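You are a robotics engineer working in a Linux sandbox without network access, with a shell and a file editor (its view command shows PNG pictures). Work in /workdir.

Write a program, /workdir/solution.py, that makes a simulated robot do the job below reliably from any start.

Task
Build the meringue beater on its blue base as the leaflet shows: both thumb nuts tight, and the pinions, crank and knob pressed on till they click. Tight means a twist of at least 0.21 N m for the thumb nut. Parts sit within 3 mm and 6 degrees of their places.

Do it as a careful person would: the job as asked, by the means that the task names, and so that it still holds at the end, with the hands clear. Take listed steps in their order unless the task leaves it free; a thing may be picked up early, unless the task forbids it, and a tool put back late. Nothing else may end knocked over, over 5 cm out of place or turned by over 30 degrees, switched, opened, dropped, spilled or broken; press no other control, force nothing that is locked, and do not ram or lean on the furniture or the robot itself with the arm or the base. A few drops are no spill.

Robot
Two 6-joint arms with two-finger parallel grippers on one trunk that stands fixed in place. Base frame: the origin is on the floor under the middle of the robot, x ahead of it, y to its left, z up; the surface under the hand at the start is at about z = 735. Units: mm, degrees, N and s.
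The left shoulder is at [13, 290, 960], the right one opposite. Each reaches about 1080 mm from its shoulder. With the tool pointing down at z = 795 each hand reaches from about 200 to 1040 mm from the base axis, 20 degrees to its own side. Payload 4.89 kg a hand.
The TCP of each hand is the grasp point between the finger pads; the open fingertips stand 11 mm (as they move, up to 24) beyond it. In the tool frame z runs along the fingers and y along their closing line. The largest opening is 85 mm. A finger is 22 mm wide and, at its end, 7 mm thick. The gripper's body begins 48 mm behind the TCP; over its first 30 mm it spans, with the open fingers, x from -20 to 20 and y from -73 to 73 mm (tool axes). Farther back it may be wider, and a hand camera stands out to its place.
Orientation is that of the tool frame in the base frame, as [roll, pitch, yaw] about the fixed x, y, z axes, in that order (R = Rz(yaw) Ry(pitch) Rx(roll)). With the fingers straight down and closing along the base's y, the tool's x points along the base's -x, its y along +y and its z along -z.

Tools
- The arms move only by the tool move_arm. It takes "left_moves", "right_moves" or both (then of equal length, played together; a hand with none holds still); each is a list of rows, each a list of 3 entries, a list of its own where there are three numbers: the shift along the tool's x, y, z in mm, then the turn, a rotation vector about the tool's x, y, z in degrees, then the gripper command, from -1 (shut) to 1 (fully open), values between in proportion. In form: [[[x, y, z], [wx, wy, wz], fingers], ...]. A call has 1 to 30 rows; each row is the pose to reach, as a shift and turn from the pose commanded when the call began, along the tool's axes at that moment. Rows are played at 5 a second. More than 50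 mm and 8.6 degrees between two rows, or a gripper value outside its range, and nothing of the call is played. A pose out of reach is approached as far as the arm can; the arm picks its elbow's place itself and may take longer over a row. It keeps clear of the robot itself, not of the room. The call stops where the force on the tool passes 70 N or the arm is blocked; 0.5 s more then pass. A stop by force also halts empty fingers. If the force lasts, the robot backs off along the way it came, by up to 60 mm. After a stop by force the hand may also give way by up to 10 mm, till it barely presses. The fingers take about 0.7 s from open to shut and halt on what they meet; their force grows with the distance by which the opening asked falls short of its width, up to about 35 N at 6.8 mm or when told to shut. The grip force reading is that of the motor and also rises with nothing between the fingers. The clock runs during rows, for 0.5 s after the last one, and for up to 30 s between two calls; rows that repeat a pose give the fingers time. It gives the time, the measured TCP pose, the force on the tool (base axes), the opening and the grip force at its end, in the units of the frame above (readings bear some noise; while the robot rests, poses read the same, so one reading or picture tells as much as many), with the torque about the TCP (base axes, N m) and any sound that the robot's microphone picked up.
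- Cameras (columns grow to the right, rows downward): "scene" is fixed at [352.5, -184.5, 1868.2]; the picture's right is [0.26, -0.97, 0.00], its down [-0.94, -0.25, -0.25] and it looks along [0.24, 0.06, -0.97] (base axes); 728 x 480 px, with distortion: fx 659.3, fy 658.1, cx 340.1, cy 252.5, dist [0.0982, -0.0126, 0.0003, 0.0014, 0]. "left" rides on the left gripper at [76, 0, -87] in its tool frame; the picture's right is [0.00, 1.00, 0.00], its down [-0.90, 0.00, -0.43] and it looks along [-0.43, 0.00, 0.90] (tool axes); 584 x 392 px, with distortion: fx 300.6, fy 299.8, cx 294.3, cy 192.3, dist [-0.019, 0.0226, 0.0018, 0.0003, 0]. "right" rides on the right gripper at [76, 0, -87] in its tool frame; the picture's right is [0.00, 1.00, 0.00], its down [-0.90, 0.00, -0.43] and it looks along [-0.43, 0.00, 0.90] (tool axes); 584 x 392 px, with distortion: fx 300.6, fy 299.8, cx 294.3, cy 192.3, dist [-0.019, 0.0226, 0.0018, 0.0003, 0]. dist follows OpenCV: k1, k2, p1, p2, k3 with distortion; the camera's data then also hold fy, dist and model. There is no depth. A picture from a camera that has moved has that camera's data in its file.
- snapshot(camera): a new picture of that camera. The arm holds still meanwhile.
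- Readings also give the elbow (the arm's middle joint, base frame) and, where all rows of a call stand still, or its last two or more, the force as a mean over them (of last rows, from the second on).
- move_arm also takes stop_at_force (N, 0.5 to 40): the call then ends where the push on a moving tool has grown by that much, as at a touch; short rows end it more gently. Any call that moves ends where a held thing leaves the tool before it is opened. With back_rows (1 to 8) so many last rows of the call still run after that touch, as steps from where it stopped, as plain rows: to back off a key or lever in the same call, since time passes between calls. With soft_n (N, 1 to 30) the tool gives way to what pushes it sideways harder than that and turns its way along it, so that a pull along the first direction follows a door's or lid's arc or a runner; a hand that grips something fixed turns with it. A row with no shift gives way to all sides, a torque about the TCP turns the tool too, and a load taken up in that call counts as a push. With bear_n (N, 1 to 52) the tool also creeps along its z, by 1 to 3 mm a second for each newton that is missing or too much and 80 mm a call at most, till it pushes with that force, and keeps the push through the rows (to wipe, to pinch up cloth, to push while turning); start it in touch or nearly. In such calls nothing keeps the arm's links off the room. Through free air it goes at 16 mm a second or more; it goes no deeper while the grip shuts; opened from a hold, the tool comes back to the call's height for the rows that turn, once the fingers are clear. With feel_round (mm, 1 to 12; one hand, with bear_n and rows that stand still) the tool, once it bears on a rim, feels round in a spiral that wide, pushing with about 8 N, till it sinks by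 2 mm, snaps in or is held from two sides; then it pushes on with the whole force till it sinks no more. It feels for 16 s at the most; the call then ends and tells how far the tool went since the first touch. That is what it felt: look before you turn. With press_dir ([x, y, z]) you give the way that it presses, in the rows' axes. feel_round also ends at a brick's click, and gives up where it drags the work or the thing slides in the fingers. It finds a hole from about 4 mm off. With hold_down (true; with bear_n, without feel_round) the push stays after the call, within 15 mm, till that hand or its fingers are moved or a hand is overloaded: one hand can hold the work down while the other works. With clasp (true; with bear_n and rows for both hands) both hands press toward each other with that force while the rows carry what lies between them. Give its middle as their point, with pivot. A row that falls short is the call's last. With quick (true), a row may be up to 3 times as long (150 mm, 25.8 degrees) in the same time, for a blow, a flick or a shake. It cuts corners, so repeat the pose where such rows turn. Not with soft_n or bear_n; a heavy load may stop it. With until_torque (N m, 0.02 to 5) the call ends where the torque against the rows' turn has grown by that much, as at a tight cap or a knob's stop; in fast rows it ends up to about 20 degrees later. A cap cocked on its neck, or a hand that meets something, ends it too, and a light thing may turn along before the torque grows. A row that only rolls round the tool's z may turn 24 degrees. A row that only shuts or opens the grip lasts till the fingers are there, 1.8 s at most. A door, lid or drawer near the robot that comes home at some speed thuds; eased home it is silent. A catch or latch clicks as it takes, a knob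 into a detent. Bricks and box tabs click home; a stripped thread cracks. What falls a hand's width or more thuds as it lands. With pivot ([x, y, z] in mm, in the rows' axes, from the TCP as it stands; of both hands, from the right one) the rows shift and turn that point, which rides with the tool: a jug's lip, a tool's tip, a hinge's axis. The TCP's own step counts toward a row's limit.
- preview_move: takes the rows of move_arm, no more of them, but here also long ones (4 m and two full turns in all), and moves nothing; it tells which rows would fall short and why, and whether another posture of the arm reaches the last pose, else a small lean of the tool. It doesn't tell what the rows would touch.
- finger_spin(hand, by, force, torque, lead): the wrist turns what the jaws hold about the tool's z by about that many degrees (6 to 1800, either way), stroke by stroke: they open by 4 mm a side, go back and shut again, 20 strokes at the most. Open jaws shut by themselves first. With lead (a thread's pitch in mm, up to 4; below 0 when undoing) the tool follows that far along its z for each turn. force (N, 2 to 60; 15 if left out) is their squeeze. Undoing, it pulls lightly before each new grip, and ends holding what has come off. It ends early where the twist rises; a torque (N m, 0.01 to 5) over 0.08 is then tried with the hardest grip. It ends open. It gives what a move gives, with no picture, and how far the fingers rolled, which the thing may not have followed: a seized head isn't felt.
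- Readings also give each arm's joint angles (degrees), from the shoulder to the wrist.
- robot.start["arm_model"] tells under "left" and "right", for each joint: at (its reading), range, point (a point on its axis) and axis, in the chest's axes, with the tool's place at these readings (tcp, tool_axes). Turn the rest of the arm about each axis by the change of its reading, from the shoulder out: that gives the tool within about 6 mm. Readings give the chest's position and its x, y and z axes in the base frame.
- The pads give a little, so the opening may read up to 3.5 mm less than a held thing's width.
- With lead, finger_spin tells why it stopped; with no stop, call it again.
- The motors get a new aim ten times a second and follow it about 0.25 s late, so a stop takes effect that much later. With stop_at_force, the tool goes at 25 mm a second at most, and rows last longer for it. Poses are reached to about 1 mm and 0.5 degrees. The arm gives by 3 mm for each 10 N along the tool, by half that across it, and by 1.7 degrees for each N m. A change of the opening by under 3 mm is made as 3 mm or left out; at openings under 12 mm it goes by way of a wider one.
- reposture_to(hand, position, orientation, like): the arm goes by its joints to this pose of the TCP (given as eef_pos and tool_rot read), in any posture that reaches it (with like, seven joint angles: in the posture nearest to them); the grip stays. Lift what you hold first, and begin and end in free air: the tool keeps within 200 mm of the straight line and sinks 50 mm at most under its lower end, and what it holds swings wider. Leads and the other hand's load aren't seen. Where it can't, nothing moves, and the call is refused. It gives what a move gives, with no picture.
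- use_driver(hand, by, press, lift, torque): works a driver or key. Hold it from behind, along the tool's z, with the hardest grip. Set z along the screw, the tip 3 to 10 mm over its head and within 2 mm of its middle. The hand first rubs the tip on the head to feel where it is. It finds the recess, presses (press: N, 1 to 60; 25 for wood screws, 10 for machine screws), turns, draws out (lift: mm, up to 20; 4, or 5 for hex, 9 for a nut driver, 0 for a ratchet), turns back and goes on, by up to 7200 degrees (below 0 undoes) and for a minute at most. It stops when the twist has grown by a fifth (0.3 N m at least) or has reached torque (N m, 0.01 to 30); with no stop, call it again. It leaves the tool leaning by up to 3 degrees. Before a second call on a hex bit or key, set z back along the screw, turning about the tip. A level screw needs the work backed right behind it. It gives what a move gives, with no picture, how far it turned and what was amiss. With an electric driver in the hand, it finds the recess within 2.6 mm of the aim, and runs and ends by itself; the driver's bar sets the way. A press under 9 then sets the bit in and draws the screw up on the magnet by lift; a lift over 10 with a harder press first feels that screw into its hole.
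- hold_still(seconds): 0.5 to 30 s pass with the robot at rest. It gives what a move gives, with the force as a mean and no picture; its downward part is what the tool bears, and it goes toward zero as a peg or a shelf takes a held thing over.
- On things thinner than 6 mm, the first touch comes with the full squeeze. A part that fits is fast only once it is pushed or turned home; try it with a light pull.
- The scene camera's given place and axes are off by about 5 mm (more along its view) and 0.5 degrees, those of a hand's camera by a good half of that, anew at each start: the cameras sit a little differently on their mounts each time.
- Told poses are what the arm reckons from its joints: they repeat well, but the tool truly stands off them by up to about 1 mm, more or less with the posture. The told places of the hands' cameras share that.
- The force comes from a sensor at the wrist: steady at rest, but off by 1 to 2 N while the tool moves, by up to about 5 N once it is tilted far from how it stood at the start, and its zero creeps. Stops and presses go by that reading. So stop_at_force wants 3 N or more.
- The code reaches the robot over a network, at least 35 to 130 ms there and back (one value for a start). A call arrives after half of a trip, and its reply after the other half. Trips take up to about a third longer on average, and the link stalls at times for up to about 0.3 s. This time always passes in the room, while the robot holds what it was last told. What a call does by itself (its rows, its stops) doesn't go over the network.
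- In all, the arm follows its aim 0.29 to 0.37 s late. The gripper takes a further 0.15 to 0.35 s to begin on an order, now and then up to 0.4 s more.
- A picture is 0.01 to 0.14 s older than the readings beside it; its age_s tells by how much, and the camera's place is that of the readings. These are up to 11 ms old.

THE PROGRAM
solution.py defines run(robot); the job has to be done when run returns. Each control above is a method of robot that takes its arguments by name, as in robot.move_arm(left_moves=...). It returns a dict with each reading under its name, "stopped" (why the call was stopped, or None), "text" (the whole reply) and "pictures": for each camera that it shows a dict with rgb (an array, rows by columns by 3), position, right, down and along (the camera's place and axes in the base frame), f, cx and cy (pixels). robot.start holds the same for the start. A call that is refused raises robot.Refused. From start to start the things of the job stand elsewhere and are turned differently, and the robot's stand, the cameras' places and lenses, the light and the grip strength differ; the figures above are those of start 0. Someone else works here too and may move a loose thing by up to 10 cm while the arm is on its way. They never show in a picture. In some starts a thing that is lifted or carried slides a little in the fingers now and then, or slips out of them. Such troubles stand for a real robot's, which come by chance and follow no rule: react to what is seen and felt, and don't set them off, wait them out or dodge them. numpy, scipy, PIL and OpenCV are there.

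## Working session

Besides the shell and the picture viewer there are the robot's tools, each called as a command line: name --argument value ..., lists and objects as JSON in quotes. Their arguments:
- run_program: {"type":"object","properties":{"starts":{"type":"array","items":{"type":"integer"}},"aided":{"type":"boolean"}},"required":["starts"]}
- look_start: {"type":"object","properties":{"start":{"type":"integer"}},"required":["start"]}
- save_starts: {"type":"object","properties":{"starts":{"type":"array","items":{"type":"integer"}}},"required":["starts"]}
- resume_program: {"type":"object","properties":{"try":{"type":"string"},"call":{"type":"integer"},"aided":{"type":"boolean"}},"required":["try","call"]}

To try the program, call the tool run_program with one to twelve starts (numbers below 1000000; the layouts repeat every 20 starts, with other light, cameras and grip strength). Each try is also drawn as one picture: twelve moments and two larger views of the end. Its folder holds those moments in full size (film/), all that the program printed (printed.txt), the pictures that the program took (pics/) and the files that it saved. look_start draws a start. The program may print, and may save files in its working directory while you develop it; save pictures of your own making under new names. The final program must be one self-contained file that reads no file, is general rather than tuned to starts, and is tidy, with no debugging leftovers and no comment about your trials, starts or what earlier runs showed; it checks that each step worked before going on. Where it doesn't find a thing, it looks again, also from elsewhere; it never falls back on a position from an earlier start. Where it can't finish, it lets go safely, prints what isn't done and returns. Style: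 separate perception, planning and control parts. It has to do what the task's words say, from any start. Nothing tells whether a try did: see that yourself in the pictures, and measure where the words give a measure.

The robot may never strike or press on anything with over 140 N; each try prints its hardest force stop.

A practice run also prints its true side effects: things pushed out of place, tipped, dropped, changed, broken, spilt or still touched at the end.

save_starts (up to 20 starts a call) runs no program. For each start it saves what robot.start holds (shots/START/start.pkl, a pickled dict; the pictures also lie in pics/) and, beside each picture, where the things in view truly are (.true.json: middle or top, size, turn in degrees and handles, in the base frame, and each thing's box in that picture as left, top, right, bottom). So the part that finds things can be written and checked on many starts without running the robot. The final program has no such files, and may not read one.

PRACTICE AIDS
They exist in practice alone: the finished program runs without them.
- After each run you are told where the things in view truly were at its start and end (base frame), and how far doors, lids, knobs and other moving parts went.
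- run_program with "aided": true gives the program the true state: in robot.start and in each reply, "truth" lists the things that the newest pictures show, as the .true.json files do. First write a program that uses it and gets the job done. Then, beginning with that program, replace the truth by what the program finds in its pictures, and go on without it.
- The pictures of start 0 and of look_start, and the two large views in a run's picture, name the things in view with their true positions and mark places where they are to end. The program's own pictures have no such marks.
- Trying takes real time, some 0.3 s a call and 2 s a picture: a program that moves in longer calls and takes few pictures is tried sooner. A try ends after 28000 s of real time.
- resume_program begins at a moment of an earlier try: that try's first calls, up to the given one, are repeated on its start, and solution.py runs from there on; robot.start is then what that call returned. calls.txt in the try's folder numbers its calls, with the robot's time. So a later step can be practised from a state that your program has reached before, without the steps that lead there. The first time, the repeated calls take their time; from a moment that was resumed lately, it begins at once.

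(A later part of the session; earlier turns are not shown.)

```bash
cd /workdir && cat src/00_head.py src/10_geometry.py src/20_parts.py
```

```text
"""Builds the meringue beater on its base, in the order of the leaflet."""

from contextlib import suppress
from copy import copy
from dataclasses import dataclass, field, replace
from functools import cached_property, lru_cache
from itertools import product

import cv2
import numpy as np
from scipy.ndimage import label, median_filter, minimum_filter1d
from scipy.spatial import ConvexHull
from scipy.spatial.transform import Rotation
# ----------------------------------------------------------------------------
# Geometry: poses are 4 x 4 matrices, lengths are mm, angles are degrees
# ----------------------------------------------------------------------------

UP = np.array([0.0, 0.0, 1.0])


def pose(position=(0, 0, 0), rotation=None):
    T = np.eye(4)
    T[:3, 3] = position
    if rotation is not None:
        T[:3, :3] = rotation
    return T


def turn(x=0.0, y=0.0, z=0.0):
    """The pose that turns by a rotation vector."""
    return pose(rotation=cv2.Rodrigues(np.radians([float(x), float(y), float(z)]))[0])


def shift(x=0.0, y=0.0, z=0.0):
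    return pose((x, y, z))


def inverse(T):
    return np.linalg.inv(T)


def apply(T, points):
    return np.asarray(points, float) @ T[:3, :3].T + T[:3, 3]


def rotation_vector(T):
    return Rotation.from_matrix(T[:3, :3]).as_rotvec(degrees=True)


def heading(T):
    """The direction of a pose's x axis, seen from above."""
    return np.degrees(np.arctan2(T[1, 0], T[0, 0]))


def tilt(T):
    """The angle between a pose's z axis and the vertical."""
    return np.degrees(np.arccos(np.clip(T[2, 2], -1, 1)))


def wrap(angle, period=360.0):
    return (angle + period / 2) % period - period / 2


def norm(v):
    return np.linalg.norm(v, axis=-1)


def unit(v):
    return v / (norm(v)[..., None] + 1e-12)


def about(point, T):
    """The motion T, carried out about the given point."""
    return shift(*point) @ T @ shift(*-np.asarray(point, float))


def blend(A, B, t):
    """The pose at fraction t of the straight way from A to B."""
    T = A @ turn(*(t * rotation_vector(inverse(A) @ B)))
    T[:3, 3] = (1 - t) * A[:3, 3] + t * B[:3, 3]
    return T


def circle(x, y, radius, count=72):
    a = np.linspace(0, 2 * np.pi, count, endpoint=False)
    return np.c_[x + radius * np.cos(a), y + radius * np.sin(a)]


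def rectangle(x0, y0, x1, y1):
    return np.array([(x0, y0), (x1, y0), (x1, y1), (x0, y1)], float)


def hull(*circles):
    """The convex outline round circles given as (x, y, radius)."""
    points = np.vstack([circle(*c) for c in circles])
    return points[ConvexHull(points).vertices]


def resample(outline, spacing):
    """Evenly spaced points of a closed, anticlockwise outline, and its directions there."""
    closed = np.vstack([outline, outline[:1]])
    sides = np.diff(closed, axis=0)
    run = np.r_[0, np.cumsum(norm(sides))]
    count = max(int(round(run[-1] / spacing)), 12)
    at = (np.arange(count) + 0.5) * run[-1] / count
    side = np.searchsorted(run, at) - 1
    along = unit(sides[side])
    return closed[side] + along * (at - run[side])[:, None], along


class Field:
    """The signed distance to a flat figure, tabulated on a grid."""

    def __init__(self, outline, holes=()):
        self.cell = max(0.2, np.ptp(outline, axis=0).max() / 600)
        self.corner = outline.min(0) - 6
        self.size = np.ceil((outline.max(0) + 6 - self.corner) / self.cell).astype(int)
        inside = np.zeros(self.size[::-1], np.uint8)
        for figure, value in [(outline, 1)] + [(hole, 0) for hole in holes]:
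            grid = np.round((figure - self.corner) / self.cell * 16).astype(np.int32)
            cv2.fillPoly(inside, [grid], value, shift=4)
        outward = cv2.distanceTransform(1 - inside, cv2.DIST_L2, 5)
        inward = cv2.distanceTransform(inside, cv2.DIST_L2, 5)
        self.table = (outward - np.maximum(inward - 1, 0)) * self.cell

    def __call__(self, u, v):
        u, v = (u - self.corner[0]) / self.cell, (v - self.corner[1]) / self.cell
        i, j = np.clip(u, 0, self.size[0] - 1), np.clip(v, 0, self.size[1] - 1)
        du, dv = np.abs(u - i) * self.cell, np.abs(v - j) * self.cell
        near = self.table[(j + 0.5).astype(int), (i + 0.5).astype(int)]
        return np.where(du + dv > 0, np.hypot(du, dv) + near * np.where(du * dv > 0, 0.6, 1.0), near)


class Shape:
    """A solid made of turned and of extruded pieces, with the edges that a camera sees of it."""

    def __init__(self, spacing=2.0):
        self.spacing = spacing
        self.pieces = []
        self.cones = []
        self.lumps = []
        self.points = np.zeros((0, 3))
        self.tangents = np.zeros((0, 3))
        self.skin = np.zeros((0, 3))

    def line(self, outline, z, spacing=None):
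        """Adds a closed, level edge."""
        flat, along = resample(outline, spacing or self.spacing)
        self.points = np.vstack([self.points, np.c_[flat, np.full(len(flat), z)]])
        self.tangents = np.vstack([self.tangents, np.c_[along, np.zeros(len(flat))]])
        return self

    def upright(self, x, y, z0, z1):
        """Adds a vertical edge."""
        z = np.arange(z0 + self.spacing / 2, z1, self.spacing)
        self.points = np.vstack([self.points, np.c_[np.full(len(z), x), np.full(len(z), y), z]])
        self.tangents = np.vstack([self.tangents, np.tile(UP, (len(z), 1))])
        return self

    def turned(self, profile, rims=(), sides=True, x=0.0, y=0.0, solid=True):
        """Adds a body of revolution. profile: (radius, z) corners, from the bottom round the
        outside to the top; rims: which of them show as circles; sides: whether its flanks show."""
        profile = np.array(profile, float)
        if solid:
            mirrored = profile.copy()
            mirrored[profile[:, 0] == 0, 0] = -5
            self.pieces.append((Field(mirrored), (x, y), None))
        for r, z in profile[list(rims)]:
            self.line(circle(x, y, r), z)
        rings = np.array([np.c_[circle(x, y, r, 16), np.full(16, z)] for r, z in profile])
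        if profile[:, 0].min() > 20:
            self.lumps += [rings[:, [k - 1, k]].reshape(-1, 3) for k in range(16)]
        else:
            self.lumps += [np.vstack(pair) for pair in zip(rings[:-1], rings[1:])]
        for (r0, z0), (r1, z1) in zip(profile[:-1], profile[1:]):
            if sides and z1 - z0 >= 2.5:
                self.cones.append((x, y, r0, z0, r1, z1))
            for t in np.linspace(0, 1, int(np.hypot(r1 - r0, z1 - z0) / 6) + 2):
                r, z = r0 + t * (r1 - r0), z0 + t * (z1 - z0)
                ring = circle(x, y, r, int(r) + 4)
                self.skin = np.vstack([self.skin, np.c_[ring, np.full(len(ring), z)]])
        return self

    def extruded(self, outline, z0, z1, holes=(), edges=True, corners=False):
        """Adds a plate with round holes (x, y, radius)."""
        self.pieces.append((Field(outline, [circle(*hole) for hole in holes]), None, (z0, z1)))
        for z in (z0, z1) if edges else ():
            for figure in [outline] + [circle(*hole) for hole in holes]:
                self.line(figure, z)
        for x, y in outline if corners else ():
            self.upright(x, y, z0, z1)
        rim = np.vstack([resample(outline, 6.0)[0], outline[:4]])
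        self.lumps.append(np.vstack([np.c_[rim, np.full(len(rim), z)] for z in (z0, z1)]))
        for z in np.linspace(z0, z1, int((z1 - z0) / 6) + 2):
            self.skin = np.vstack([self.skin, np.c_[rim, np.full(len(rim), z)]])
        return self

    @cached_property
    def bounds(self):
        return self.skin.min(0), self.skin.max(0)

    @cached_property
    def corners(self):
        return np.array(list(product(*np.transpose(self.bounds))))

    @cached_property
    def middle(self):
        return (self.bounds[0] + self.bounds[1]) / 2

    @cached_property
    def size(self):
        return norm(self.bounds[1] - self.bounds[0])

    def distance(self, points, reach=np.inf):
        """The signed distance of points; beyond the given reach, only a lower bound of it."""
        low, high = self.bounds
        result = norm(np.maximum(np.maximum(low - points, points - high), 0))
        near = result <= reach
        x, y, z = points[near].T
        best = np.full(len(x), np.inf)
        for field, axis, span in self.pieces:
            if axis is not None:
                d = field(np.hypot(x - axis[0], y - axis[1]), z)
            else:
                flat, high = field(x, y), np.maximum(span[0] - z, z - span[1])
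                d = np.where((flat > 0) & (high > 0), np.hypot(flat, high), np.maximum(flat, high))
            best = np.minimum(best, d)
        result[near] = best
        return result

    def edges(self, eye):
        """Points and directions of all edges and silhouettes, for an eye in the shape's frame."""
        points, tangents = [self.points], [self.tangents]
        for x, y, r0, z0, r1, z1 in self.cones:
            dx, dy = eye[0] - x, eye[1] - y
            cosine = (r0 + (r1 - r0) / (z1 - z0) * (eye[2] - z0)) / max(np.hypot(dx, dy), 1e-6)
            if abs(cosine) >= 0.98:
                continue
            count = max(int((z1 - z0) / self.spacing), 1)
            t = ((np.arange(count) + 0.5) / count)[:, None]
            for sign in (-1, 1):
                a = np.arctan2(dy, dx) + sign * np.arccos(cosine)
                low = np.array([x + r0 * np.cos(a), y + r0 * np.sin(a), z0])
                high = np.array([x + r1 * np.cos(a), y + r1 * np.sin(a), z1])
                points.append(low + t * (high - low))
                tangents.append(np.tile(unit(high - low), (count, 1)))
        return np.vstack(points), np.vstack(tangents)
# ----------------------------------------------------------------------------
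# The things of the job. A part's frame has its origin under its axis, with z
# up, x along the line of the posts and y toward the back as it sits in the
# finished beater.
# ----------------------------------------------------------------------------

BENCH_Z = 735.0
PLATE_Z = 14.8              # the top of the base's plate
POST_X = 82.0
WHISK_X, WHISK_Y = 21.0, -12.0
GEAR_Y = 19.7
CRANK_THROW = 48.0
RACK_HOLE_X = 34.0
PAD_WIDTH, PAD_LENGTH, PAD_THICKNESS = 22.0, 37.5, 7.5
FULL_OPENING = 85.2


def fingertip(opening):
    """How far the fingertips stand beyond the TCP."""
    return float(np.interp(opening, [0, 10, 21, 32, 43, 54, 64, 75, 85.3],
                           [24.1, 24.4, 24.2, 23.4, 22.1, 20.2, 17.8, 14.6, 10.9]))


@dataclass(eq=False)
class Grip:
    """A way to hold a part."""
    held: np.ndarray        # the part's pose in the tool frame
    point: tuple            # of the part, between the pads
    width: float
    opening: float          # of the jaws on the way in and out
    lean: float             # of the tool, from the part's axis
    risk: float

    def spun(self, held):
        """The same grip on a round part that is turned about its axis."""
        return replace(self, held=held, point=apply(inverse(held) @ self.held, self.point))


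def grips(point, width, depths, closing=90.0, room=16.0, flips=(0,), risk=0.0, axis=np.eye(4)):
    """Grips on a point of a part. depths: for each lean, how far the point lies inside the fingertips.
    axis: turns the direction from which the leans count."""
    result = []
    for flip, (lean, depth) in product(flips, depths.items()):
        for signed in sorted({lean, -lean}):
            tool = shift(*point) @ axis @ turn(z=closing - 90 + flip) @ turn(y=180 + signed)
            tool = tool @ shift(z=depth - fingertip(width))
            result.append(Grip(inverse(tool), point, width, min(width + room, FULL_OPENING), lean, risk))
    return result


def pressing(height, y=0):
    """The shut fingertips, upright on a part's top."""
    return grips((0, y, height), 0, {0: 0}, room=0)[0]


@dataclass(eq=False)
class Rest:
    """A way in which a part stays on the bench."""
    pose: np.ndarray        # above a point of the bench
    level: float            # the height at which its colour shows
    period: float = 360.0   # it looks the same after this turn; 0 where it is round
    risk: float = None      # of setting it down this way; None where that is never done
    depth: float = 1.0      # how far above `level` it adds to the coloured patch
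    tips: tuple = (0,)      # it falls into this rest when let go at these angles about its x axis
    floor: float = 0.0      # the height of what it lies on


@dataclass(eq=False)
class Kind:
    name: str
    shape: Shape
    colour: str
    rests: list
    sure: float             # the score from which a sighting of it is believed
    count: int = 1
    round: bool = False
    grips: list = field(default_factory=list)
    tumbles: list = field(default_factory=list)     # further rests, which it takes only by a fall
    turning: list = field(default_factory=list)     # further grips, good only for turning it over
    drag: Grip = None                               # how it is slid away from where it cannot be taken

    @cached_property
    def landings(self):
        """All rests that a fall may end in, on the bench or, for a small part, on the base's plate."""
        rests = self.rests + self.tumbles
        return rests + [replace(rest, pose=shift(z=PLATE_Z) @ rest.pose, level=rest.level + PLATE_Z, risk=None,
                                floor=PLATE_Z) for rest in rests if self.shape.size < 90]


def lying(shape, roll):
    """The pose in which a shape rests on the bench once it is turned by `roll`."""
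    x, y, _ = apply(roll, shape.middle)
    return shift(-x, -y, -apply(roll, shape.skin)[:, 2].min()) @ roll


def teeth(count, root, tip):
    middle = (root + tip) / 2
    tooth = np.array([(root, -1.58), (middle, -1.58), (tip, -0.8), (tip, 0.8), (middle, 1.58), (root, 1.58)])
    return np.vstack([tooth @ turn(z=360 * k / count)[:2, :2].T for k in range(count)])


def base_kind():
    shape = Shape(3.0).extruded(hull(*[(i * 80, j * 40, 26) for i in (1, -1) for j in (1, -1)]), 3, PLATE_Z)
    shape.turned([(52.4, 14.8), (55, 14.8), (55, 20.6), (52.4, 20.6)], rims=(1, 2, 3), sides=False)
    for x in (POST_X, -POST_X):
        shape.turned([(0, 14.8), (10, 14.8), (9, 20.7), (6.9, 20.7), (6.9, 132), (3.9, 132), (3.9, 186.8),
                      (2.8, 188), (0, 188)], rims=(1, 2, 4, 6), x=x)
    by_post = [grip for x, closing in product((POST_X, -POST_X), (0, 45, 90, 135))
               for grip in grips((x, 0, 42), 13.8, {44: 6}, closing, flips=(0, 180))]
    return Kind('base', shape, 'blue', [Rest(pose(), 14, 180)], 1.15, grips=by_post)


def jar_kind():
    shape = Shape(3.0).turned([(0, 0), (49.5, 0), (50, 112), (47.5, 112), (47, 4), (0, 4)], sides=False)
    for z, radius in ((30.6, 49.5), (55.6, 49.5), (81.7, 49.5), (110.5, 49.5)):
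        shape.line(circle(0, 0, radius), z)
    return Kind('jar', shape, 'glass', [Rest(pose(), 110.5, 0, 0)], 0.52, round=True,
                grips=grips((0, 48.1, 100), 4, {0: 14, 15: 14, 30: 14}, room=22, flips=(0, 180)))


def seal_kind():
    shape = Shape(2.5).turned([(45.5, 7), (50.5, 7), (50.5, 0), (53, 0), (53, 12), (45.5, 12)],
                              rims=(0, 3, 4, 5))
    return Kind('seal', shape, 'red', [Rest(pose(), 11, 0, 0, tips=(0, 70))], 1.05, round=True,
                grips=grips((0, 48.6, 9), 8.8, {0: 6.5, 15: 4.5}, room=13, flips=(0, 180)),
                tumbles=[Rest(lying(shape, turn(y=180)), 8, 0)],
                turning=grips((0, 48.6, 2), 8.8, {125: -2}, room=16, flips=(0, 180)))


def deck_kind():
    outline = hull((POST_X, 0, 13), (-POST_X, 0, 13), (0, 0, 56.5))
    shape = Shape(2.5).extruded(outline, 0, 8, [(x, WHISK_Y, 17.5) for x in (WHISK_X, -WHISK_X)])
    for x in (POST_X, -POST_X):
        shape.turned([(5.7, 8), (10.5, 8), (10.5, 34), (5.7, 34)], rims=(1, 2, 3), x=x)
    shape.turned([(5.2, 8), (8.3, 8), (8.3, 18), (5.2, 18)], rims=(1, 2, 3), y=GEAR_Y)
    return Kind('deck', shape, 'blue', [Rest(pose(), 7, risk=0)], 1.15,
                grips=grips((0, WHISK_Y, 4), 14.5, {0: 2.5}, closing=0, room=9, flips=(0, 180))
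                + grips((0, GEAR_Y, 14), 16.6, {0: 4.5, 20: 1}, flips=(0, 180), risk=6))


def whisk_kind():
    shape = Shape(1.5).turned([(0, 0), (6, 1), (13, 14), (15, 27), (13.7, 39), (3, 68), (0, 68)], sides=False)
    shape.turned([(0, 68), (2.5, 68), (2.5, 107.5), (15.3, 107.5), (16.6, 109), (16.6, 115.5), (20.1, 115.5),
                  (20.1, 118.3), (7, 118.3), (7, 123.3), (4, 123.3), (4, 138.6), (2.8, 140), (0, 140)],
                 rims=(3, 6, 7, 8, 9, 11))
    rests = [Rest(pose(), 117, 0, 15), Rest(lying(shape, turn(y=86.7)), 20, risk=1),
             Rest(lying(shape, turn(y=93)), 24)]
    return Kind('whisk', shape, 'grey', rests, 0.95, 2, True,
                grips((0, 0, 132), 8, {0: 7, 15: 6, 30: 3.8, 42: 1.9})
                + grips((0, 0, 88), 5, {87: 12, 107: 11}, risk=1))


def pinion_kind():
    shape = Shape(0.8).extruded(teeth(11, 7.7, 12.35), 0, 10, [(0, 0, 4.7)])
    shape.turned([(4.7, 10), (8, 10), (8, 16), (4.7, 16)], rims=(2, 3))
    tumbles = [Rest(lying(shape, turn(y=180)), 15, 360 / 11),
               Rest(shift(z=-1.5) @ lying(shape, turn(y=90)), 6, risk=1, depth=14),
               Rest(shift(z=-1.4) @ lying(shape, turn(y=111)), 6, depth=14)]
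    return Kind('pinion', shape, 'yellow', [Rest(pose(), 9, 360 / 11, 0, tips=(0, 20))], 0.6, 2, True,
                grips((0, 0, 9), 21, {0: 7, 15: 4.5, 30: 2}), tumbles,
                grips((0, 0, 5), 21, {65: 0.5, 90: 5, 135: 2.5}))


def gear_kind():
    holes = [(x, y, 4.5) for x, y in circle(0, 0, 15.47, 6)]
    shape = Shape(1.2).extruded(teeth(30, 25.25, 28.9), 15.4, 24.2, holes)
    shape.turned([(0, 0), (4, 0), (4, 15.4), (0, 15.4)])
    shape.turned([(0, 24.2), (5.5, 24.2), (5.5, 41.6), (3.53, 42.6), (3.53, 55), (2.5, 56), (0, 56)], rims=(1, 2, 4))
    rests = [Rest(pose(), 23, 60, 8), Rest(lying(shape, turn(y=31.8)), 8, risk=2, depth=26),
             Rest(lying(shape, turn(y=129)), 6, depth=42)]
    return Kind('gear', shape, 'red', rests, 0.6, round=True,
                grips=grips((0, 0, 35), 11, {0: 8.5, 15: 6, 30: 3.8}) + grips((0, 0, 41), 11, {85: 10}, risk=2))


def bridge_kind():
    outline = hull((POST_X, 0, 12.1), (-POST_X, 0, 12.1), (0, GEAR_Y, 15.8))
    shape = Shape(2.0).extruded(outline, 0, 6, [(POST_X, 0, 5.75), (-POST_X, 0, 5.75), (0, GEAR_Y, 6.4)])
    return Kind('bridge', shape, 'grey', [Rest(shift(z=16), 21), Rest(pose(), 5, risk=0)], 1.25,
                grips=grips((0, 11.7, 3), 47.6, {0: 5, 15: 3}, flips=(0, 180))
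                + grips((0, 11.7, 3), 47.6, {0: 1.8}, flips=(0, 180), risk=2), drag=pressing(6, y=6))


def nut_kind():
    shape = Shape(1.0).turned([(3.9, 0), (7, 0), (7, 6), (13.8, 6), (13.8, 15.2), (13, 16), (3.9, 16)], rims=(3, 4, 6))
    tumbles = [Rest(lying(shape, turn(y=180)), 9, 0), Rest(lying(shape, turn(y=90)), 8, risk=1, depth=16),
               Rest(lying(shape, turn(y=40)), 6, depth=16)]
    return Kind('nut', shape, 'grey', [Rest(pose(), 15, 0, 0)], 1.15, 2, True,
                grips((0, 0, 11), 27.6, {0: 8, 15: 6, 30: 4}), tumbles,
                grips((0, 0, 11), 27.6, {45: 2.5, 90: 6}) + grips((0, 0, 6), 27.6, {135: 1.5}))


def crank_kind():
    shape = Shape(1.0).turned([(4.4, 0), (10, 0), (10, 19), (8.6, 20), (0, 20)], rims=(0, 1, 2))
    shape.extruded(rectangle(8.7, -5.1, CRANK_THROW - 6.2, 5.1), 0, 7.8)
    shape.turned([(0, 0), (8, 0), (8, 9), (2.4, 9), (2.4, 26), (0, 26)], rims=(1, 2, 4), x=CRANK_THROW)
    sides = [Rest(lying(shape, turn(x=90 * s) @ turn(z=-2.4 * s)), 10, risk=1) for s in (1, -1)]
    upright = grips((0, 0, 11), 20, {0: 8.5, 15: 6}, flips=(0, 180))
    slanted = grips((0, 0, 21.3), 20, {70: 4.8}, closing=0, room=12, flips=(0, 180), risk=1)
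    endwise = [grip for side in (90, -90)
               for grip in grips((0, 0, 10), 20, {0: 7.5, 22: 4}, flips=(0, 180), risk=1, axis=turn(x=side))]
    return Kind('crank', shape, 'grey', sides + [Rest(pose(), 7, risk=0, tips=(0, 22, -22))], 1.2,
                grips=upright + slanted + endwise)


def knob_kind():
    shape = Shape(1.0).turned([(3, 0), (8.3, 0), (8, 5.8), (11.65, 18), (12.5, 25), (10.5, 32.1), (5, 35.3), (0, 36)],
                              rims=(0, 1, 5))
    depths = {0: 12, 20: 9, 40: 4.6, 55: 6.5, 62: 6.5, 68: 8.3, 75: 8, 82: 10, 93: 9, 105: 7}
    return Kind('knob', shape, 'rough', [Rest(lying(shape, turn(y=81.5)), 13, risk=1), Rest(pose(), 25, 0, 3)],
                0.9, round=True, grips=grips((0, 0, 24), 25, depths))


def rack_kind():
    shape = Shape(4.0).extruded(rectangle(-67.5, -38, 67.5, 38), 0, 7)
    shape.extruded(rectangle(-67.5, -26, 67.5, 26), 122, 130, [(x, 0, 17.7) for x in (RACK_HOLE_X, -RACK_HOLE_X)])
    for x in (-67.5, 60.5):
        shape.extruded(rectangle(x, -26, x + 7, 26), 7, 122, edges=False, corners=True)
    return Kind('rack', shape, 'grey', [Rest(pose(), 6, 180)], 0.95)


def block_kind():
    shape = Shape(2.0).extruded(rectangle(-23, -23, 23, 23), 0, 18, [(0, 0, 4.5)])
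    return Kind('block', shape, 'wood', [Rest(pose(), 17, 90)], 1.15)


def bridge_rest_kind():
    shape = Shape(3.0).extruded(rectangle(-104, -15, 104, 27), 0, 5)
    for x in (-61, 49):
        shape.extruded(rectangle(x, -15, x + 12, 27), 5, 16)
    return Kind('bridge rest', shape, 'wood', [], np.inf)


def leaflet_kind():
    shape = Shape(8.0).extruded(rectangle(-210.5, 0, 210.5, 300), -3, 0)
    return Kind('leaflet', shape, 'foreign', [Rest(shift(z=4.5) @ turn(x=60), 4, depth=250)], 1.2)


BASE, JAR, SEAL, DECK, WHISK = base_kind(), jar_kind(), seal_kind(), deck_kind(), whisk_kind()
PINION, GEAR, BRIDGE, NUT = pinion_kind(), gear_kind(), bridge_kind(), nut_kind()
CRANK, KNOB, RACK, BLOCK = crank_kind(), knob_kind(), rack_kind(), block_kind()
BRIDGE_REST, LEAFLET = bridge_rest_kind(), leaflet_kind()


@dataclass(eq=False)
class Body:
    """A thing and where it is believed to be."""
    kind: Kind
    pose: np.ndarray
    built_in: bool = False

    @property
    def middle(self):
        return apply(self.pose, self.kind.shape.middle)

    @property
    def loose(self):
        """Whether it is a part that still waits to be built in."""
        return bool(self.kind.grips) and not self.built_in

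    def distance(self, points, reach=np.inf):
        return self.kind.shape.distance(apply(inverse(self.pose), points), reach)


@dataclass(eq=False)
class Step:
    """One part of the leaflet."""
    name: str
    kind: Kind
    seat: tuple             # of the part's origin, in the frame of the base
    rise: float             # this far above its seat it is still free of the beater
    slack: float = 2.5      # this far above its seat it may come to rest when lowered
    host: str = None        # the earlier part that it is centred on, where not the base
    probe: bool = False     # it would swing in the fingers if dragged, so it is tried at several spots instead
    push: float = 0.0       # with this force it is pushed down before it is let go
    press: Grip = None      # how it is pressed home
    screw: Grip = None      # how it is screwed tight


STEPS = [
    Step('jar', JAR, (0, 0, 15), 12),
    Step('seal', SEAL, (0, 0, 120), 14, 8, 'jar'),
    Step('deck', DECK, (0, 0, 132), 63, 2.5, push=17),
    Step('left whisk', WHISK, (-WHISK_X, WHISK_Y, 24.5), 123, 3, 'deck'),
    Step('right whisk', WHISK, (WHISK_X, WHISK_Y, 24.5), 123, 3, 'deck'),
    Step('left pinion', PINION, (-WHISK_X, WHISK_Y, 148), 23, 5, 'left whisk', press=pressing(16)),
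    Step('right pinion', PINION, (WHISK_X, WHISK_Y, 148), 23, 5, 'right whisk', press=pressing(16)),
    Step('drive gear', GEAR, (0, GEAR_Y, 134), 23, 3, 'deck'),
    Step('bridge', BRIDGE, (0, 0, 166), 31, 3),
    Step('left thumb nut', NUT, (-POST_X, 0, 172), 23, 11, screw=NUT.grips[0]),
    Step('right thumb nut', NUT, (POST_X, 0, 172), 23, 11, screw=NUT.grips[0]),
    Step('crank', CRANK, (0, GEAR_Y, 176), 21, 7, 'bridge', press=pressing(20)),
    Step('knob', KNOB, (CRANK_THROW, GEAR_Y, 185), 24, 8, 'crank', probe=True, press=pressing(36)),
]
STEP_NAMED = {step.name: step for step in STEPS}


def finger_blocks(opening):
    """The corners, in the tool frame, of convex blocks that make up the fingers."""
    y, tip = opening / 2, fingertip(opening)
    pad = rectangle(y, tip - PAD_LENGTH, y + PAD_THICKNESS, tip)
    bone = rectangle(y + 6, tip - 40, y + 14, tip - 6)
    links = [(y - 1, tip - 42), (y + 14, tip - 37), (y + 34, tip - 45), (y / 2 + 54, -66), (y / 2 - 1, -66)]
    return [np.array([(x, side * u, v) for u, v in outline for x in (-half, half)])
            for outline, half in ((pad, PAD_WIDTH / 2), (bone, 8), (links, 19)) for side in (1, -1)]
```

```bash
cd /workdir && cat src/37_scene.py src/40_planning.py
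```

```text
# ----------------------------------------------------------------------------
# Perception, part 3: keeping track of where everything is
# ----------------------------------------------------------------------------

SEARCH_ORDER = (LEAFLET, BASE, DECK, RACK, SEAL, GEAR, BRIDGE, JAR, NUT, PINION, WHISK, CRANK, BLOCK, KNOB)
MOVED_BY = 110.0            # someone may move a thing this far


class Scene:
    """What is believed about the bench and the things on it."""

    def __init__(self):
        self.bench = Bench(*WHOLE_AREA)
        self.bodies = []
        self.built = {}             # the body that fills each step so far
        self.beater_lost = False
        self.floor = BENCH_Z        # the height that the arms stay above
        self.shunned = []           # tool poses at which something has just gone wrong
        self.fallen = set()         # the kinds of which a part has fallen

    def all(self, kind):
        return [body for body in self.bodies if body.kind is kind]

    def lacks(self, kind):
        return len(self.all(kind)) < kind.count

    def others(self, body):
        carrier = BRIDGE_REST if body.kind is BRIDGE else None
        return [other for other in self.bodies if other is not body and other.kind is not carrier]

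    @property
    def base(self):
        return self.all(BASE)[0]

    @property
    def beater(self):
        return [self.base, *self.built.values()]

    def unknown_height(self):
        """The height of the tallest thing that has not been found."""
        return max([kind.shape.bounds[1][2] for kind in (BASE, JAR, WHISK, RACK) if self.lacks(kind)] + [0])

    def put(self, body, T):
        """Notes that a body has been seen on the bench at T."""
        body.pose, body.built_in = T, body.kind is BASE
        if body not in self.bodies:
            self.bodies.append(body)
        if body.kind is BRIDGE and T[2, 3] > BENCH_Z + 10 and BRIDGE not in self.fallen:
            self.bodies = [other for other in self.bodies if other.kind is not BRIDGE_REST]
            self.bodies.append(Body(BRIDGE_REST, T @ shift(z=-16)))

    def drop(self, body):
        """Notes that a body has fallen, with a first guess at its pose."""
        rest = max(body.kind.rests, key=lambda rest: rest.pose[2, :3] @ body.pose[2, :3])
        self.fallen.add(body.kind)
        self.put(body, shift(*body.middle[:2], BENCH_Z) @ rest.pose)

    def forget(self, body):
        if body.loose:
            self.bodies.remove(body)

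    def build_in(self, step, body):
        body.built_in, self.built[step.name] = True, body

    def take_out(self, step):
        self.built.pop(step.name).built_in = False

    def move_beater(self, motion):
        for body in self.beater:
            body.pose = motion @ body.pose

    def seat(self, step):
        """The pose that a step's part has in the beater as it stands."""
        T = self.base.pose @ shift(*step.seat)
        if step.host:
            T[:2, 3] = apply(self.built[step.host].pose, np.subtract(step.seat, STEP_NAMED[step.host].seat))[:2]
        return T

    def overview(self, pictures, low, high, known):
        """The pictures laid over an area, with the known bodies left out."""
        low = np.clip(low, self.bench.low, self.bench.high - MOVED_BY)
        overview = Overview(pictures, low, np.clip(high, low + MOVED_BY, self.bench.high))
        if not self.lacks(LEAFLET):
            overview.confine(self.bench)
        for body in known:
            overview.hide(body)
        return overview

    def detect(self, overview, kind, others):
        return (detect_fallen if kind in self.fallen else detect)(overview, kind, others)


def find_near(scene, body, pictures, others):
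    """The pose at which the pictures show a body on the bench near its last place, or None."""
    reach = MOVED_BY + body.kind.shape.size / 2
    overview = scene.overview(pictures, body.middle[:2] - reach, body.middle[:2] + reach, others)
    found = [T for score, T in scene.detect(overview, body.kind, others)
             if score >= 0.88 * body.kind.sure and not overlaps(Body(body.kind, T), others)]
    return found[0] if found else None


def refit_loose(scene, body, picture, earlier):
    """The small motion that brings a loose body onto a new picture, or None if it is not there."""
    others = scene.others(body)
    backing, T = settle(body.kind, body.pose, [picture], others, radius=4.5)
    expected = support(body.kind, body.pose, earlier, others)
    if backing < np.clip(0.55 * expected, 0.15, 0.25) or norm(Body(body.kind, T).middle - body.middle) > 4:
        return None
    return fit([Body(body.kind, T)], [picture] + earlier, resting_freedom(body.kind, T), others) @ T @ inverse(body.pose)


def track_beater(scene, pictures):
    """Fits the beater to the pictures. Returns whether it is there."""
    base = scene.base
    scene.move_beater(shift(*base.pose[:2, 3], BENCH_Z) @ turn(z=heading(base.pose)) @ inverse(base.pose))
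    loose = [body for body in scene.bodies if body not in scene.beater]
    firm = [body for body in scene.beater if body.kind in (BASE, DECK, BRIDGE)]
    rest = [body for body in scene.bodies if body not in firm]
    motion = fit(firm, pictures, np.array([2, 2, 0.6, 0.05, 0.05, 1.5]), rest, reaches=(6, 4, 3, 2, 1.5, 1.5))
    moved = [Body(body.kind, motion @ body.pose) for body in scene.beater]
    backing = max(support(body.kind, body.pose, pictures, [b for b in moved if b is not body] + loose)
                  for body in moved if body.kind in (BASE, DECK))
    if backing >= 0.4:
        scene.move_beater(motion)
    return backing >= 0.4


def find_beater(scene, pictures):
    """Finds the beater anew after it has been moved. Returns whether that worked."""
    base = scene.base
    loose = [body for body in scene.bodies if body not in scene.beater]
    reach = MOVED_BY + base.kind.shape.size / 2
    overview = scene.overview(pictures, base.middle[:2] - reach, base.middle[:2] + reach, loose)
    for _, T in detect(overview, BASE, loose)[:3]:
        turned = heading(T) - heading(base.pose)
        motion = T @ turn(z=wrap(turned, 180) - turned) @ inverse(base.pose)
        scene.move_beater(motion)
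        if track_beater(scene, pictures):
            return True
        scene.move_beater(inverse(motion))
    return False


def refit_built(scene, body, pictures, freedom):
    """The pose that the pictures give for a part in the beater."""
    others, T = scene.others(body), body.pose
    centre = apply(T, (0, 0, 118 if body.kind is WHISK else body.kind.shape.middle[2]))
    if body.kind.round and body.kind.rests[0].period:
        T = search(body.kind, T, pictures, others, 1.5, np.arange(0, body.kind.rests[0].period, 3))[0]
    return fit([Body(body.kind, T)], pictures, freedom, others, centre=centre) @ T


def refit_host(scene, step, pictures):
    """Fits the part on which a step's part is centred, taking it to stand level on its own seat."""
    body = scene.built[step.host]
    body.pose = shift(*body.pose[:2, 3], scene.seat(STEP_NAMED[step.host])[2, 3]) @ turn(z=heading(body.pose))
    if body.kind is CRANK and len(pictures) > 1:
        body.pose = search(CRANK, body.pose, pictures, scene.others(body), 1.5, spins=np.arange(0, 360, 3))[0]
    body.pose = refit_built(scene, body, pictures, np.array([1, 1, 0.3, 0.3, 0.3, 6 if body.kind is CRANK else 0.5]))


def find_seat(scene, step, pictures):
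    """Brings the beater, and in it the place for a step's part, up to date. Returns whether it is there."""
    before = scene.seat(step)
    if not (track_beater(scene, pictures) or find_beater(scene, pictures)):
        return False
    if step.host and step.name not in scene.built:
        refit_host(scene, step, pictures)
    change, sight = (scene.seat(step) - before)[:3, 3], unit(before[:3, 3] - pictures[0].eye)
    if len(pictures) == 1 and sight[2] > -0.7 and norm(change) < 4:     # one flat view tells little about distance
        scene.move_beater(shift(*(-(change @ sight) * sight)))
    return True


def shows_built(scene, step, pictures):
    """Whether the pictures show a step's part on the beater. Where they do, its pose is brought up to date."""
    body = scene.built[step.name]
    before, body.pose = body.pose, refit_built(scene, body, pictures, np.array([1, 1, 2, 1, 1, 2]))
    others = scene.others(body)
    if min(support(body.kind, body.pose, pictures, others), colour_share(body.kind, body.pose, pictures, others)) > 0.2:
        return True
    body.pose = before
    return False


def sits_well(scene, step, slack):
    """Whether a step's part is in its place, at most `slack` too high."""
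    T = scene.built[step.name].pose
    x, y, z = (T - scene.seat(step))[:3, 3]
    return np.hypot(x, y) < 4 and -4.5 < z < slack and tilt(T) < 6


def seen_in_hand(picture, kind, held, grip_point):
    """The pose in the tool frame of a held part. It changes only where the picture clearly shows
    that the part has slid or swung between the pads."""
    T, across = picture.tool @ held, picture.tool[:3, 1]
    centre, down = apply(T, grip_point), -unit(UP - across * across[2])
    slides = np.array([a * down + b * np.cross(down, across) for a in np.arange(-3, 10.1, 0.5) for b in range(-5, 6)])
    options = [(support(kind, T, [picture]) + 0.08, T)]
    for swings, play, doubt in (((0,), 0.01, 0), ((-20, -14, -9, -5, 5, 9, 14, 20), 1.5, 0.15)):
        guesses = []
        for swing in swings:
            swung = about(centre, turn(*(swing * across))) @ T
            scores = edge_scores(picture, kind, swung, (), slides, 0.8, 300)[0] - 0.01 * norm(slides)
            guesses.append((scores.max(), shift(*slides[scores.argmax()]) @ swung))
        guess = max(guesses, key=lambda option: option[0])[1]
        fitted = fit([Body(kind, guess)], [picture], np.array([0.8, 0.2, 0.8, 0.05, play, 0.05]),
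                     reaches=(3, 2, 1.5, 1.5), axes=picture.tool[:3, :3], centre=centre) @ guess
        options.append((support(kind, fitted, [picture]) - doubt, fitted))
    return inverse(picture.tool) @ max(options, key=lambda option: option[0])[1]
# ----------------------------------------------------------------------------
# Planning, part 1: what an arm reaches and what it would touch
# ----------------------------------------------------------------------------

ROW_SHIFT, ROW_TURN = 46.0, 8.0
FAR = 60.0                  # gaps wider than this all count the same
TRAVEL_HEIGHT = 235.0       # long ways pass this far above the bench
BACK_OFF = 60.0             # the hand waits this far back along its fingers
STRAIGHT = 20.0             # and covers so much of that way exactly along them
TRUNK = np.array([130.0, 330.0, 905.0])     # how far the robot's body reaches ahead, aside and up


class Arm:
    """An arm's kinematics. Its six coordinates are the azimuth of its plane, the wrist's radius and
    height in that plane, the tool's elevation in the plane and sway out of it, and the tool's roll."""

    UPPER_ARM, FOREARM, OFFSET, WRIST, HAND, STRETCH = 425.0, 392.0, 134.0, 100.0, 242.0, 811.0
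    RADII = np.r_[np.full(7, 62.0), 52, 52, 52, 54, 56, 60, 70]

    def __init__(self, side):
        self.side = side
        self.root = np.array([60.0, 420.0 * side, 960.0])

    @staticmethod
    def axes(azimuth, elevation):
        """Outward along the plane, across it, and along the middle link of the wrist."""
        out = np.stack([np.cos(azimuth), np.sin(azimuth), np.zeros_like(azimuth)], -1)
        return out, np.cross(UP, out), np.cos(elevation)[:, None] * out + np.sin(elevation)[:, None] * UP

    def coordinates(self, tools):
        x, z = tools[:, :3, 0], tools[:, :3, 2]
        d = tools[:, :3, 3] - self.HAND * z - self.root
        azimuth = np.arctan2(d[:, 1], d[:, 0]) + np.arcsin(self.side * self.OFFSET / np.maximum(norm(d[:, :2]), 135))
        elevation = np.arctan2(z[:, 0] * np.cos(azimuth) + z[:, 1] * np.sin(azimuth), -z[:, 2])
        out, across, link = self.axes(azimuth, elevation)
        wrist = d - self.WRIST * link
        sway = np.arcsin(np.clip((z * across).sum(1), -1, 1))
        roll = np.arctan2((x * np.cross(z, link)).sum(1), -(x * link).sum(1))
        return np.c_[np.degrees(azimuth), (wrist * out).sum(1), wrist[:, 2], np.degrees([elevation, sway, roll]).T]

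    def tools(self, q):
        out, across, link = self.axes(np.radians(q[:, 0]), np.radians(q[:, 3]))
        sway, roll = np.radians(q[:, 4:5]), np.radians(q[:, 5:6])
        z = np.cos(sway) * np.cross(across, link) + np.sin(sway) * across
        x = np.sin(roll) * np.cross(z, link) - np.cos(roll) * link
        tools = np.tile(np.eye(4), (len(q), 1, 1))
        tools[:, :3, :3] = np.stack([x, np.cross(z, x), z], -1)
        tools[:, :3, 3] = (self.root + q[:, 1:2] * out + q[:, 2:3] * UP - self.side * self.OFFSET * across
                           + self.WRIST * link + self.HAND * z)
        return tools

    def reaches(self, q, leeway=0.0):
        """Which postures are within the arm's limits. Those on the way may use some of the margin."""
        stretch = np.hypot(q[:, 1], q[:, 2])
        angles = np.c_[-self.side * q[:, 0] - 55, -56 - q[:, 3], q[:, 3] - 85, np.abs(q[:, 4:]) - (58, 168)]
        return ((stretch <= self.STRETCH + 1.5 + leeway) & (stretch > 240 - 3 * leeway) & (q[:, 1] > 60 - 3 * leeway)
                & (angles < leeway).all(1))

    def effort(self, q):
        """How awkward postures are."""
        stretch = np.hypot(q[:, 1], q[:, 2])
        return (np.maximum(stretch - 760, 0) / 40 + stretch / 1000 + (q[:, 5] / 150) ** 4
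                + np.maximum(-q[:, 3], 0) / 40 + np.abs(q[:, 4]) / 60)

    def balls(self, q):
        """The middles of balls, of sizes RADII, that cover the wrist and the forearm."""
        out, across, link = self.axes(np.radians(q[:, 0]), np.radians(q[:, 3]))
        stretch = np.hypot(q[:, 1], q[:, 2])
        cosine = (self.UPPER_ARM ** 2 + stretch ** 2 - self.FOREARM ** 2) / (2 * self.UPPER_ARM * stretch)
        rise = (np.arctan2(q[:, 2], q[:, 1]) + np.arccos(np.clip(cosine, -1, 1)))[:, None]
        elbow = self.root + self.UPPER_ARM * (np.cos(rise) * out + np.sin(rise) * UP)
        first = self.root + q[:, 1:2] * out + q[:, 2:3] * UP
        second = first - self.side * self.OFFSET * across
        third = second + self.WRIST * link
        links = [(third, second, 2), (second, first, 4), (first, elbow, 7)]
        return np.concatenate([np.linspace(*ends, axis=1, endpoint=False) for ends in links] + [elbow[:, None]], 1)

    def drawn_in(self, q):
        """The postures with the wrist drawn in as far as the arm's length demands."""
        radius = np.minimum(q[:, 1], np.sqrt(np.maximum(self.STRETCH ** 2 - q[:, 2] ** 2, 0)))
        return np.c_[q[:, 0], radius, q[:, 2:]]

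    def nearest(self, tools):
        """The tool pose, or poses, drawn in likewise."""
        return self.tools(self.drawn_in(self.coordinates(tools.reshape(-1, 4, 4)))).reshape(tools.shape)

    def backed_off(self, tools):
        return self.nearest(tools @ shift(z=-BACK_OFF))


@lru_cache(maxsize=None)
def hand_balls(opening):
    """Balls (x, y, z, radius) in the tool frame that cover the gripper and its camera."""
    y, tip = opening / 2, fingertip(opening)
    finger = [(x, y + t, tip - back, 0) for x in np.linspace(-PAD_WIDTH / 2, PAD_WIDTH / 2, 5)
              for t in (0, PAD_THICKNESS) for back in (0, 6, 14, 24, PAD_LENGTH)]
    finger += [(0, y + 6.5, tip - back, 7.5) for back in (13, 21, 29)]
    finger += [(0, y + 17, tip - 47, 18), (0, y / 2 + 30, -60, 25), (0, 45, -84, 31), (0, 15, -70, 27)]
    body = [(0, 0, -108, 45), (0, 0, -150, 48), (0, 0, -195, 50), (82, 0, -100, 30), (50, 0, -112, 23),
            (-42, 0, -102, 31)]
    return np.vstack([finger, np.array(finger) * (1, -1, 1, 1), body])


def load_balls(kind, held):
    """The same for a thing that is held."""
    skin = kind.shape.skin[::len(kind.shape.skin) // 260 + 1]
    return np.c_[apply(held, skin), np.zeros(len(skin))]


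def spread(tools, balls):
    return np.einsum('pij,nj->pni', tools[:, :3, :3], balls[:, :3]) + tools[:, None, :3, 3]


def gaps_to(bodies, points, radii):
    """For each row of balls, the least gap between them and the bodies."""
    flat, sizes = points.reshape(-1, 3), np.tile(radii, len(points))
    least = np.full(len(flat), FAR)
    for body in bodies:
        corners = apply(body.pose, body.kind.shape.corners)
        outside = np.maximum(corners.min(0) - flat, flat - corners.max(0)).max(1)
        near = np.flatnonzero(outside - sizes < least)
        if len(near):
            least[near] = np.minimum(least[near], body.distance(flat[near]) - sizes[near])
    return least.reshape(len(points), -1).min(1)


def gaps(scene, arm, tools, opening, ignore=(), leeway=0.0):
    """At each tool pose, the arm's gap to things, walls and trunk, and to the bench; -FAR out of reach."""
    q = arm.coordinates(tools)
    ok = arm.reaches(q, leeway)
    things, bench = np.full(len(q), -FAR), np.full(len(q), -FAR)
    if ok.any():
        balls = hand_balls(round(opening))
        points = np.concatenate([spread(tools[ok], balls), arm.balls(q[ok])], 1)
        radii = np.r_[balls[:, 3], arm.RADII]
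        to_trunk = norm(np.maximum(np.where((0, 1, 0), np.abs(points), points) - TRUNK, 0))
        things[ok] = np.minimum(gaps_to([b for b in scene.bodies if b not in ignore], points, radii),
                                (np.minimum(scene.bench.to_walls(points), to_trunk) - radii).min(1))
        bench[ok] = (points[..., 2] - radii).min(1) - scene.floor
    return things, bench


def distrust(scene, tools):
    """A cost for tool poses that are like those at which something has just gone wrong."""
    costs = np.zeros(len(tools))
    for T in scene.shunned:
        costs += 5 * ((np.abs(tools - T)[:, :3, :3].max((1, 2)) < 0.35) & (norm((tools - T)[:, :3, 3]) < 130))
    return costs


def load_gaps(scene, tools, load, held):
    """At each tool pose, a held body's gap to the other things and the bench."""
    points = spread(tools, load_balls(load.kind, held))
    others = [body for body in scene.bodies if body is not load]
    return np.minimum(gaps_to(others, points, np.zeros(points.shape[1])), points[..., 2].min(1) - BENCH_Z)


def route(scene, arm, start, goal, opening, load=None, held=None):
    """Rows that lead from one tool pose to another, slowly where they pass close to something."""
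    ends = np.array([start, goal])
    q_ends = arm.coordinates(ends)
    balls = np.vstack([hand_balls(round(opening))] + ([load_balls(load.kind, held)] if load else []))
    lowest = (spread(ends, balls)[..., 2] - balls[:, 3]).min(1) - BENCH_Z
    long_way = norm((goal - start)[:2, 3]) > 160
    best = None
    for top in (TRAVEL_HEIGHT, 280, 330) + ((190, 140) if long_way else (0, lowest.max(), lowest.max() + 50, 190)):
        high = q_ends + np.outer(np.maximum(top - lowest, 0), [0, 0, 1, 0, 0, 0])
        corners = [q_ends[0], high[0], high[1], q_ends[1]]
        q = np.vstack([np.linspace(a, b, int(np.abs((b - a) / (0.7, 8, 8, 2, 2, 4)).max()) + 2)
                       for a, b in zip(corners, corners[1:])])
        tools = arm.tools(arm.drawn_in(q))
        free = np.minimum(*gaps(scene, arm, tools, opening, [load], leeway=5))
        if load:
            free = np.minimum(free, load_gaps(scene, tools, load, held))
        leaving = norm(tools[:, :3, 3] - start[:3, 3]) < 25
        if free[-1] <= 0 or (free < np.where(leaving, min(free[0] - 1, 3), min(free[-1] - 1, 3))).any():
            continue
        steps = np.linalg.inv(tools[:-1]) @ tools[1:]
        room = np.minimum(minimum_filter1d(free, 5), 12 + norm(tools[:, :3, 3] - goal[:3, 3]))
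        stride = np.clip(6 + 0.9 * room[1:], 6, ROW_SHIFT)
        spans = np.maximum(norm(steps[:, :3, 3]) / stride,
                           np.degrees(Rotation.from_matrix(steps[:, :3, :3]).magnitude()) / ROW_TURN)
        clock = np.r_[0, np.cumsum(spans + 1e-6)]
        cost = clock[-1] + 2 * spans[free[1:] < 15].sum() + 100 * (long_way and top < TRAVEL_HEIGHT)
        if best is None or cost < best[0]:
            best = cost, clock, tools
    if best is None:
        return None
    _, clock, tools = best
    at = np.interp(np.linspace(0, clock[-1], int(clock[-1]) + 2)[1:-1], clock, np.arange(len(clock)))
    return [blend(tools[int(i)], tools[int(i) + 1], i % 1) for i in at] + [goal]


def viewpoints(scene, arm, point, distance, marks=None, ignore=()):
    """Tool poses, the best first, from which the open hand's camera sees a point and the marks round it."""
    azimuth = np.degrees(np.arctan2(*(point - arm.root)[1::-1]))
    sight = (turn(y=10) @ NOMINAL_MOUNT)[:3, 2]
    options = [(lean, farther, turn(z=azimuth) @ turn(y=-lean) @ turn(z=roll) @ turn(y=180))
               for lean in (0, 15, 30) for farther in (1, 1.3, 1.7) for roll in range(-150, 151, 30)]
    tools = np.array([shift(*point) @ T @ shift(*(-sight * distance * farther - NOMINAL_MOUNT[:3, 3]))
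                      for _, farther, T in options])
    free = np.minimum(*gaps(scene, arm, tools, FULL_OPENING))
    costs = (np.array([lean / 20 + 4 * (farther - 1) for lean, farther, _ in options])
             + arm.effort(arm.coordinates(tools)) + np.maximum(30 - free, 0) / 8 + distrust(scene, tools))
    chosen = [i for i in np.argsort(costs) if free[i] > 12][:24]
    marks = point[None] if marks is None else marks
    others = [body for body in scene.bodies if body not in ignore]
    for i in chosen:
        costs[i] += 12 * (1 - in_sight((tools[i] @ NOMINAL_MOUNT)[:3, 3], marks, others).mean())
    return [(costs[i], tools[i]) for i in sorted(chosen, key=lambda i: costs[i])]
```

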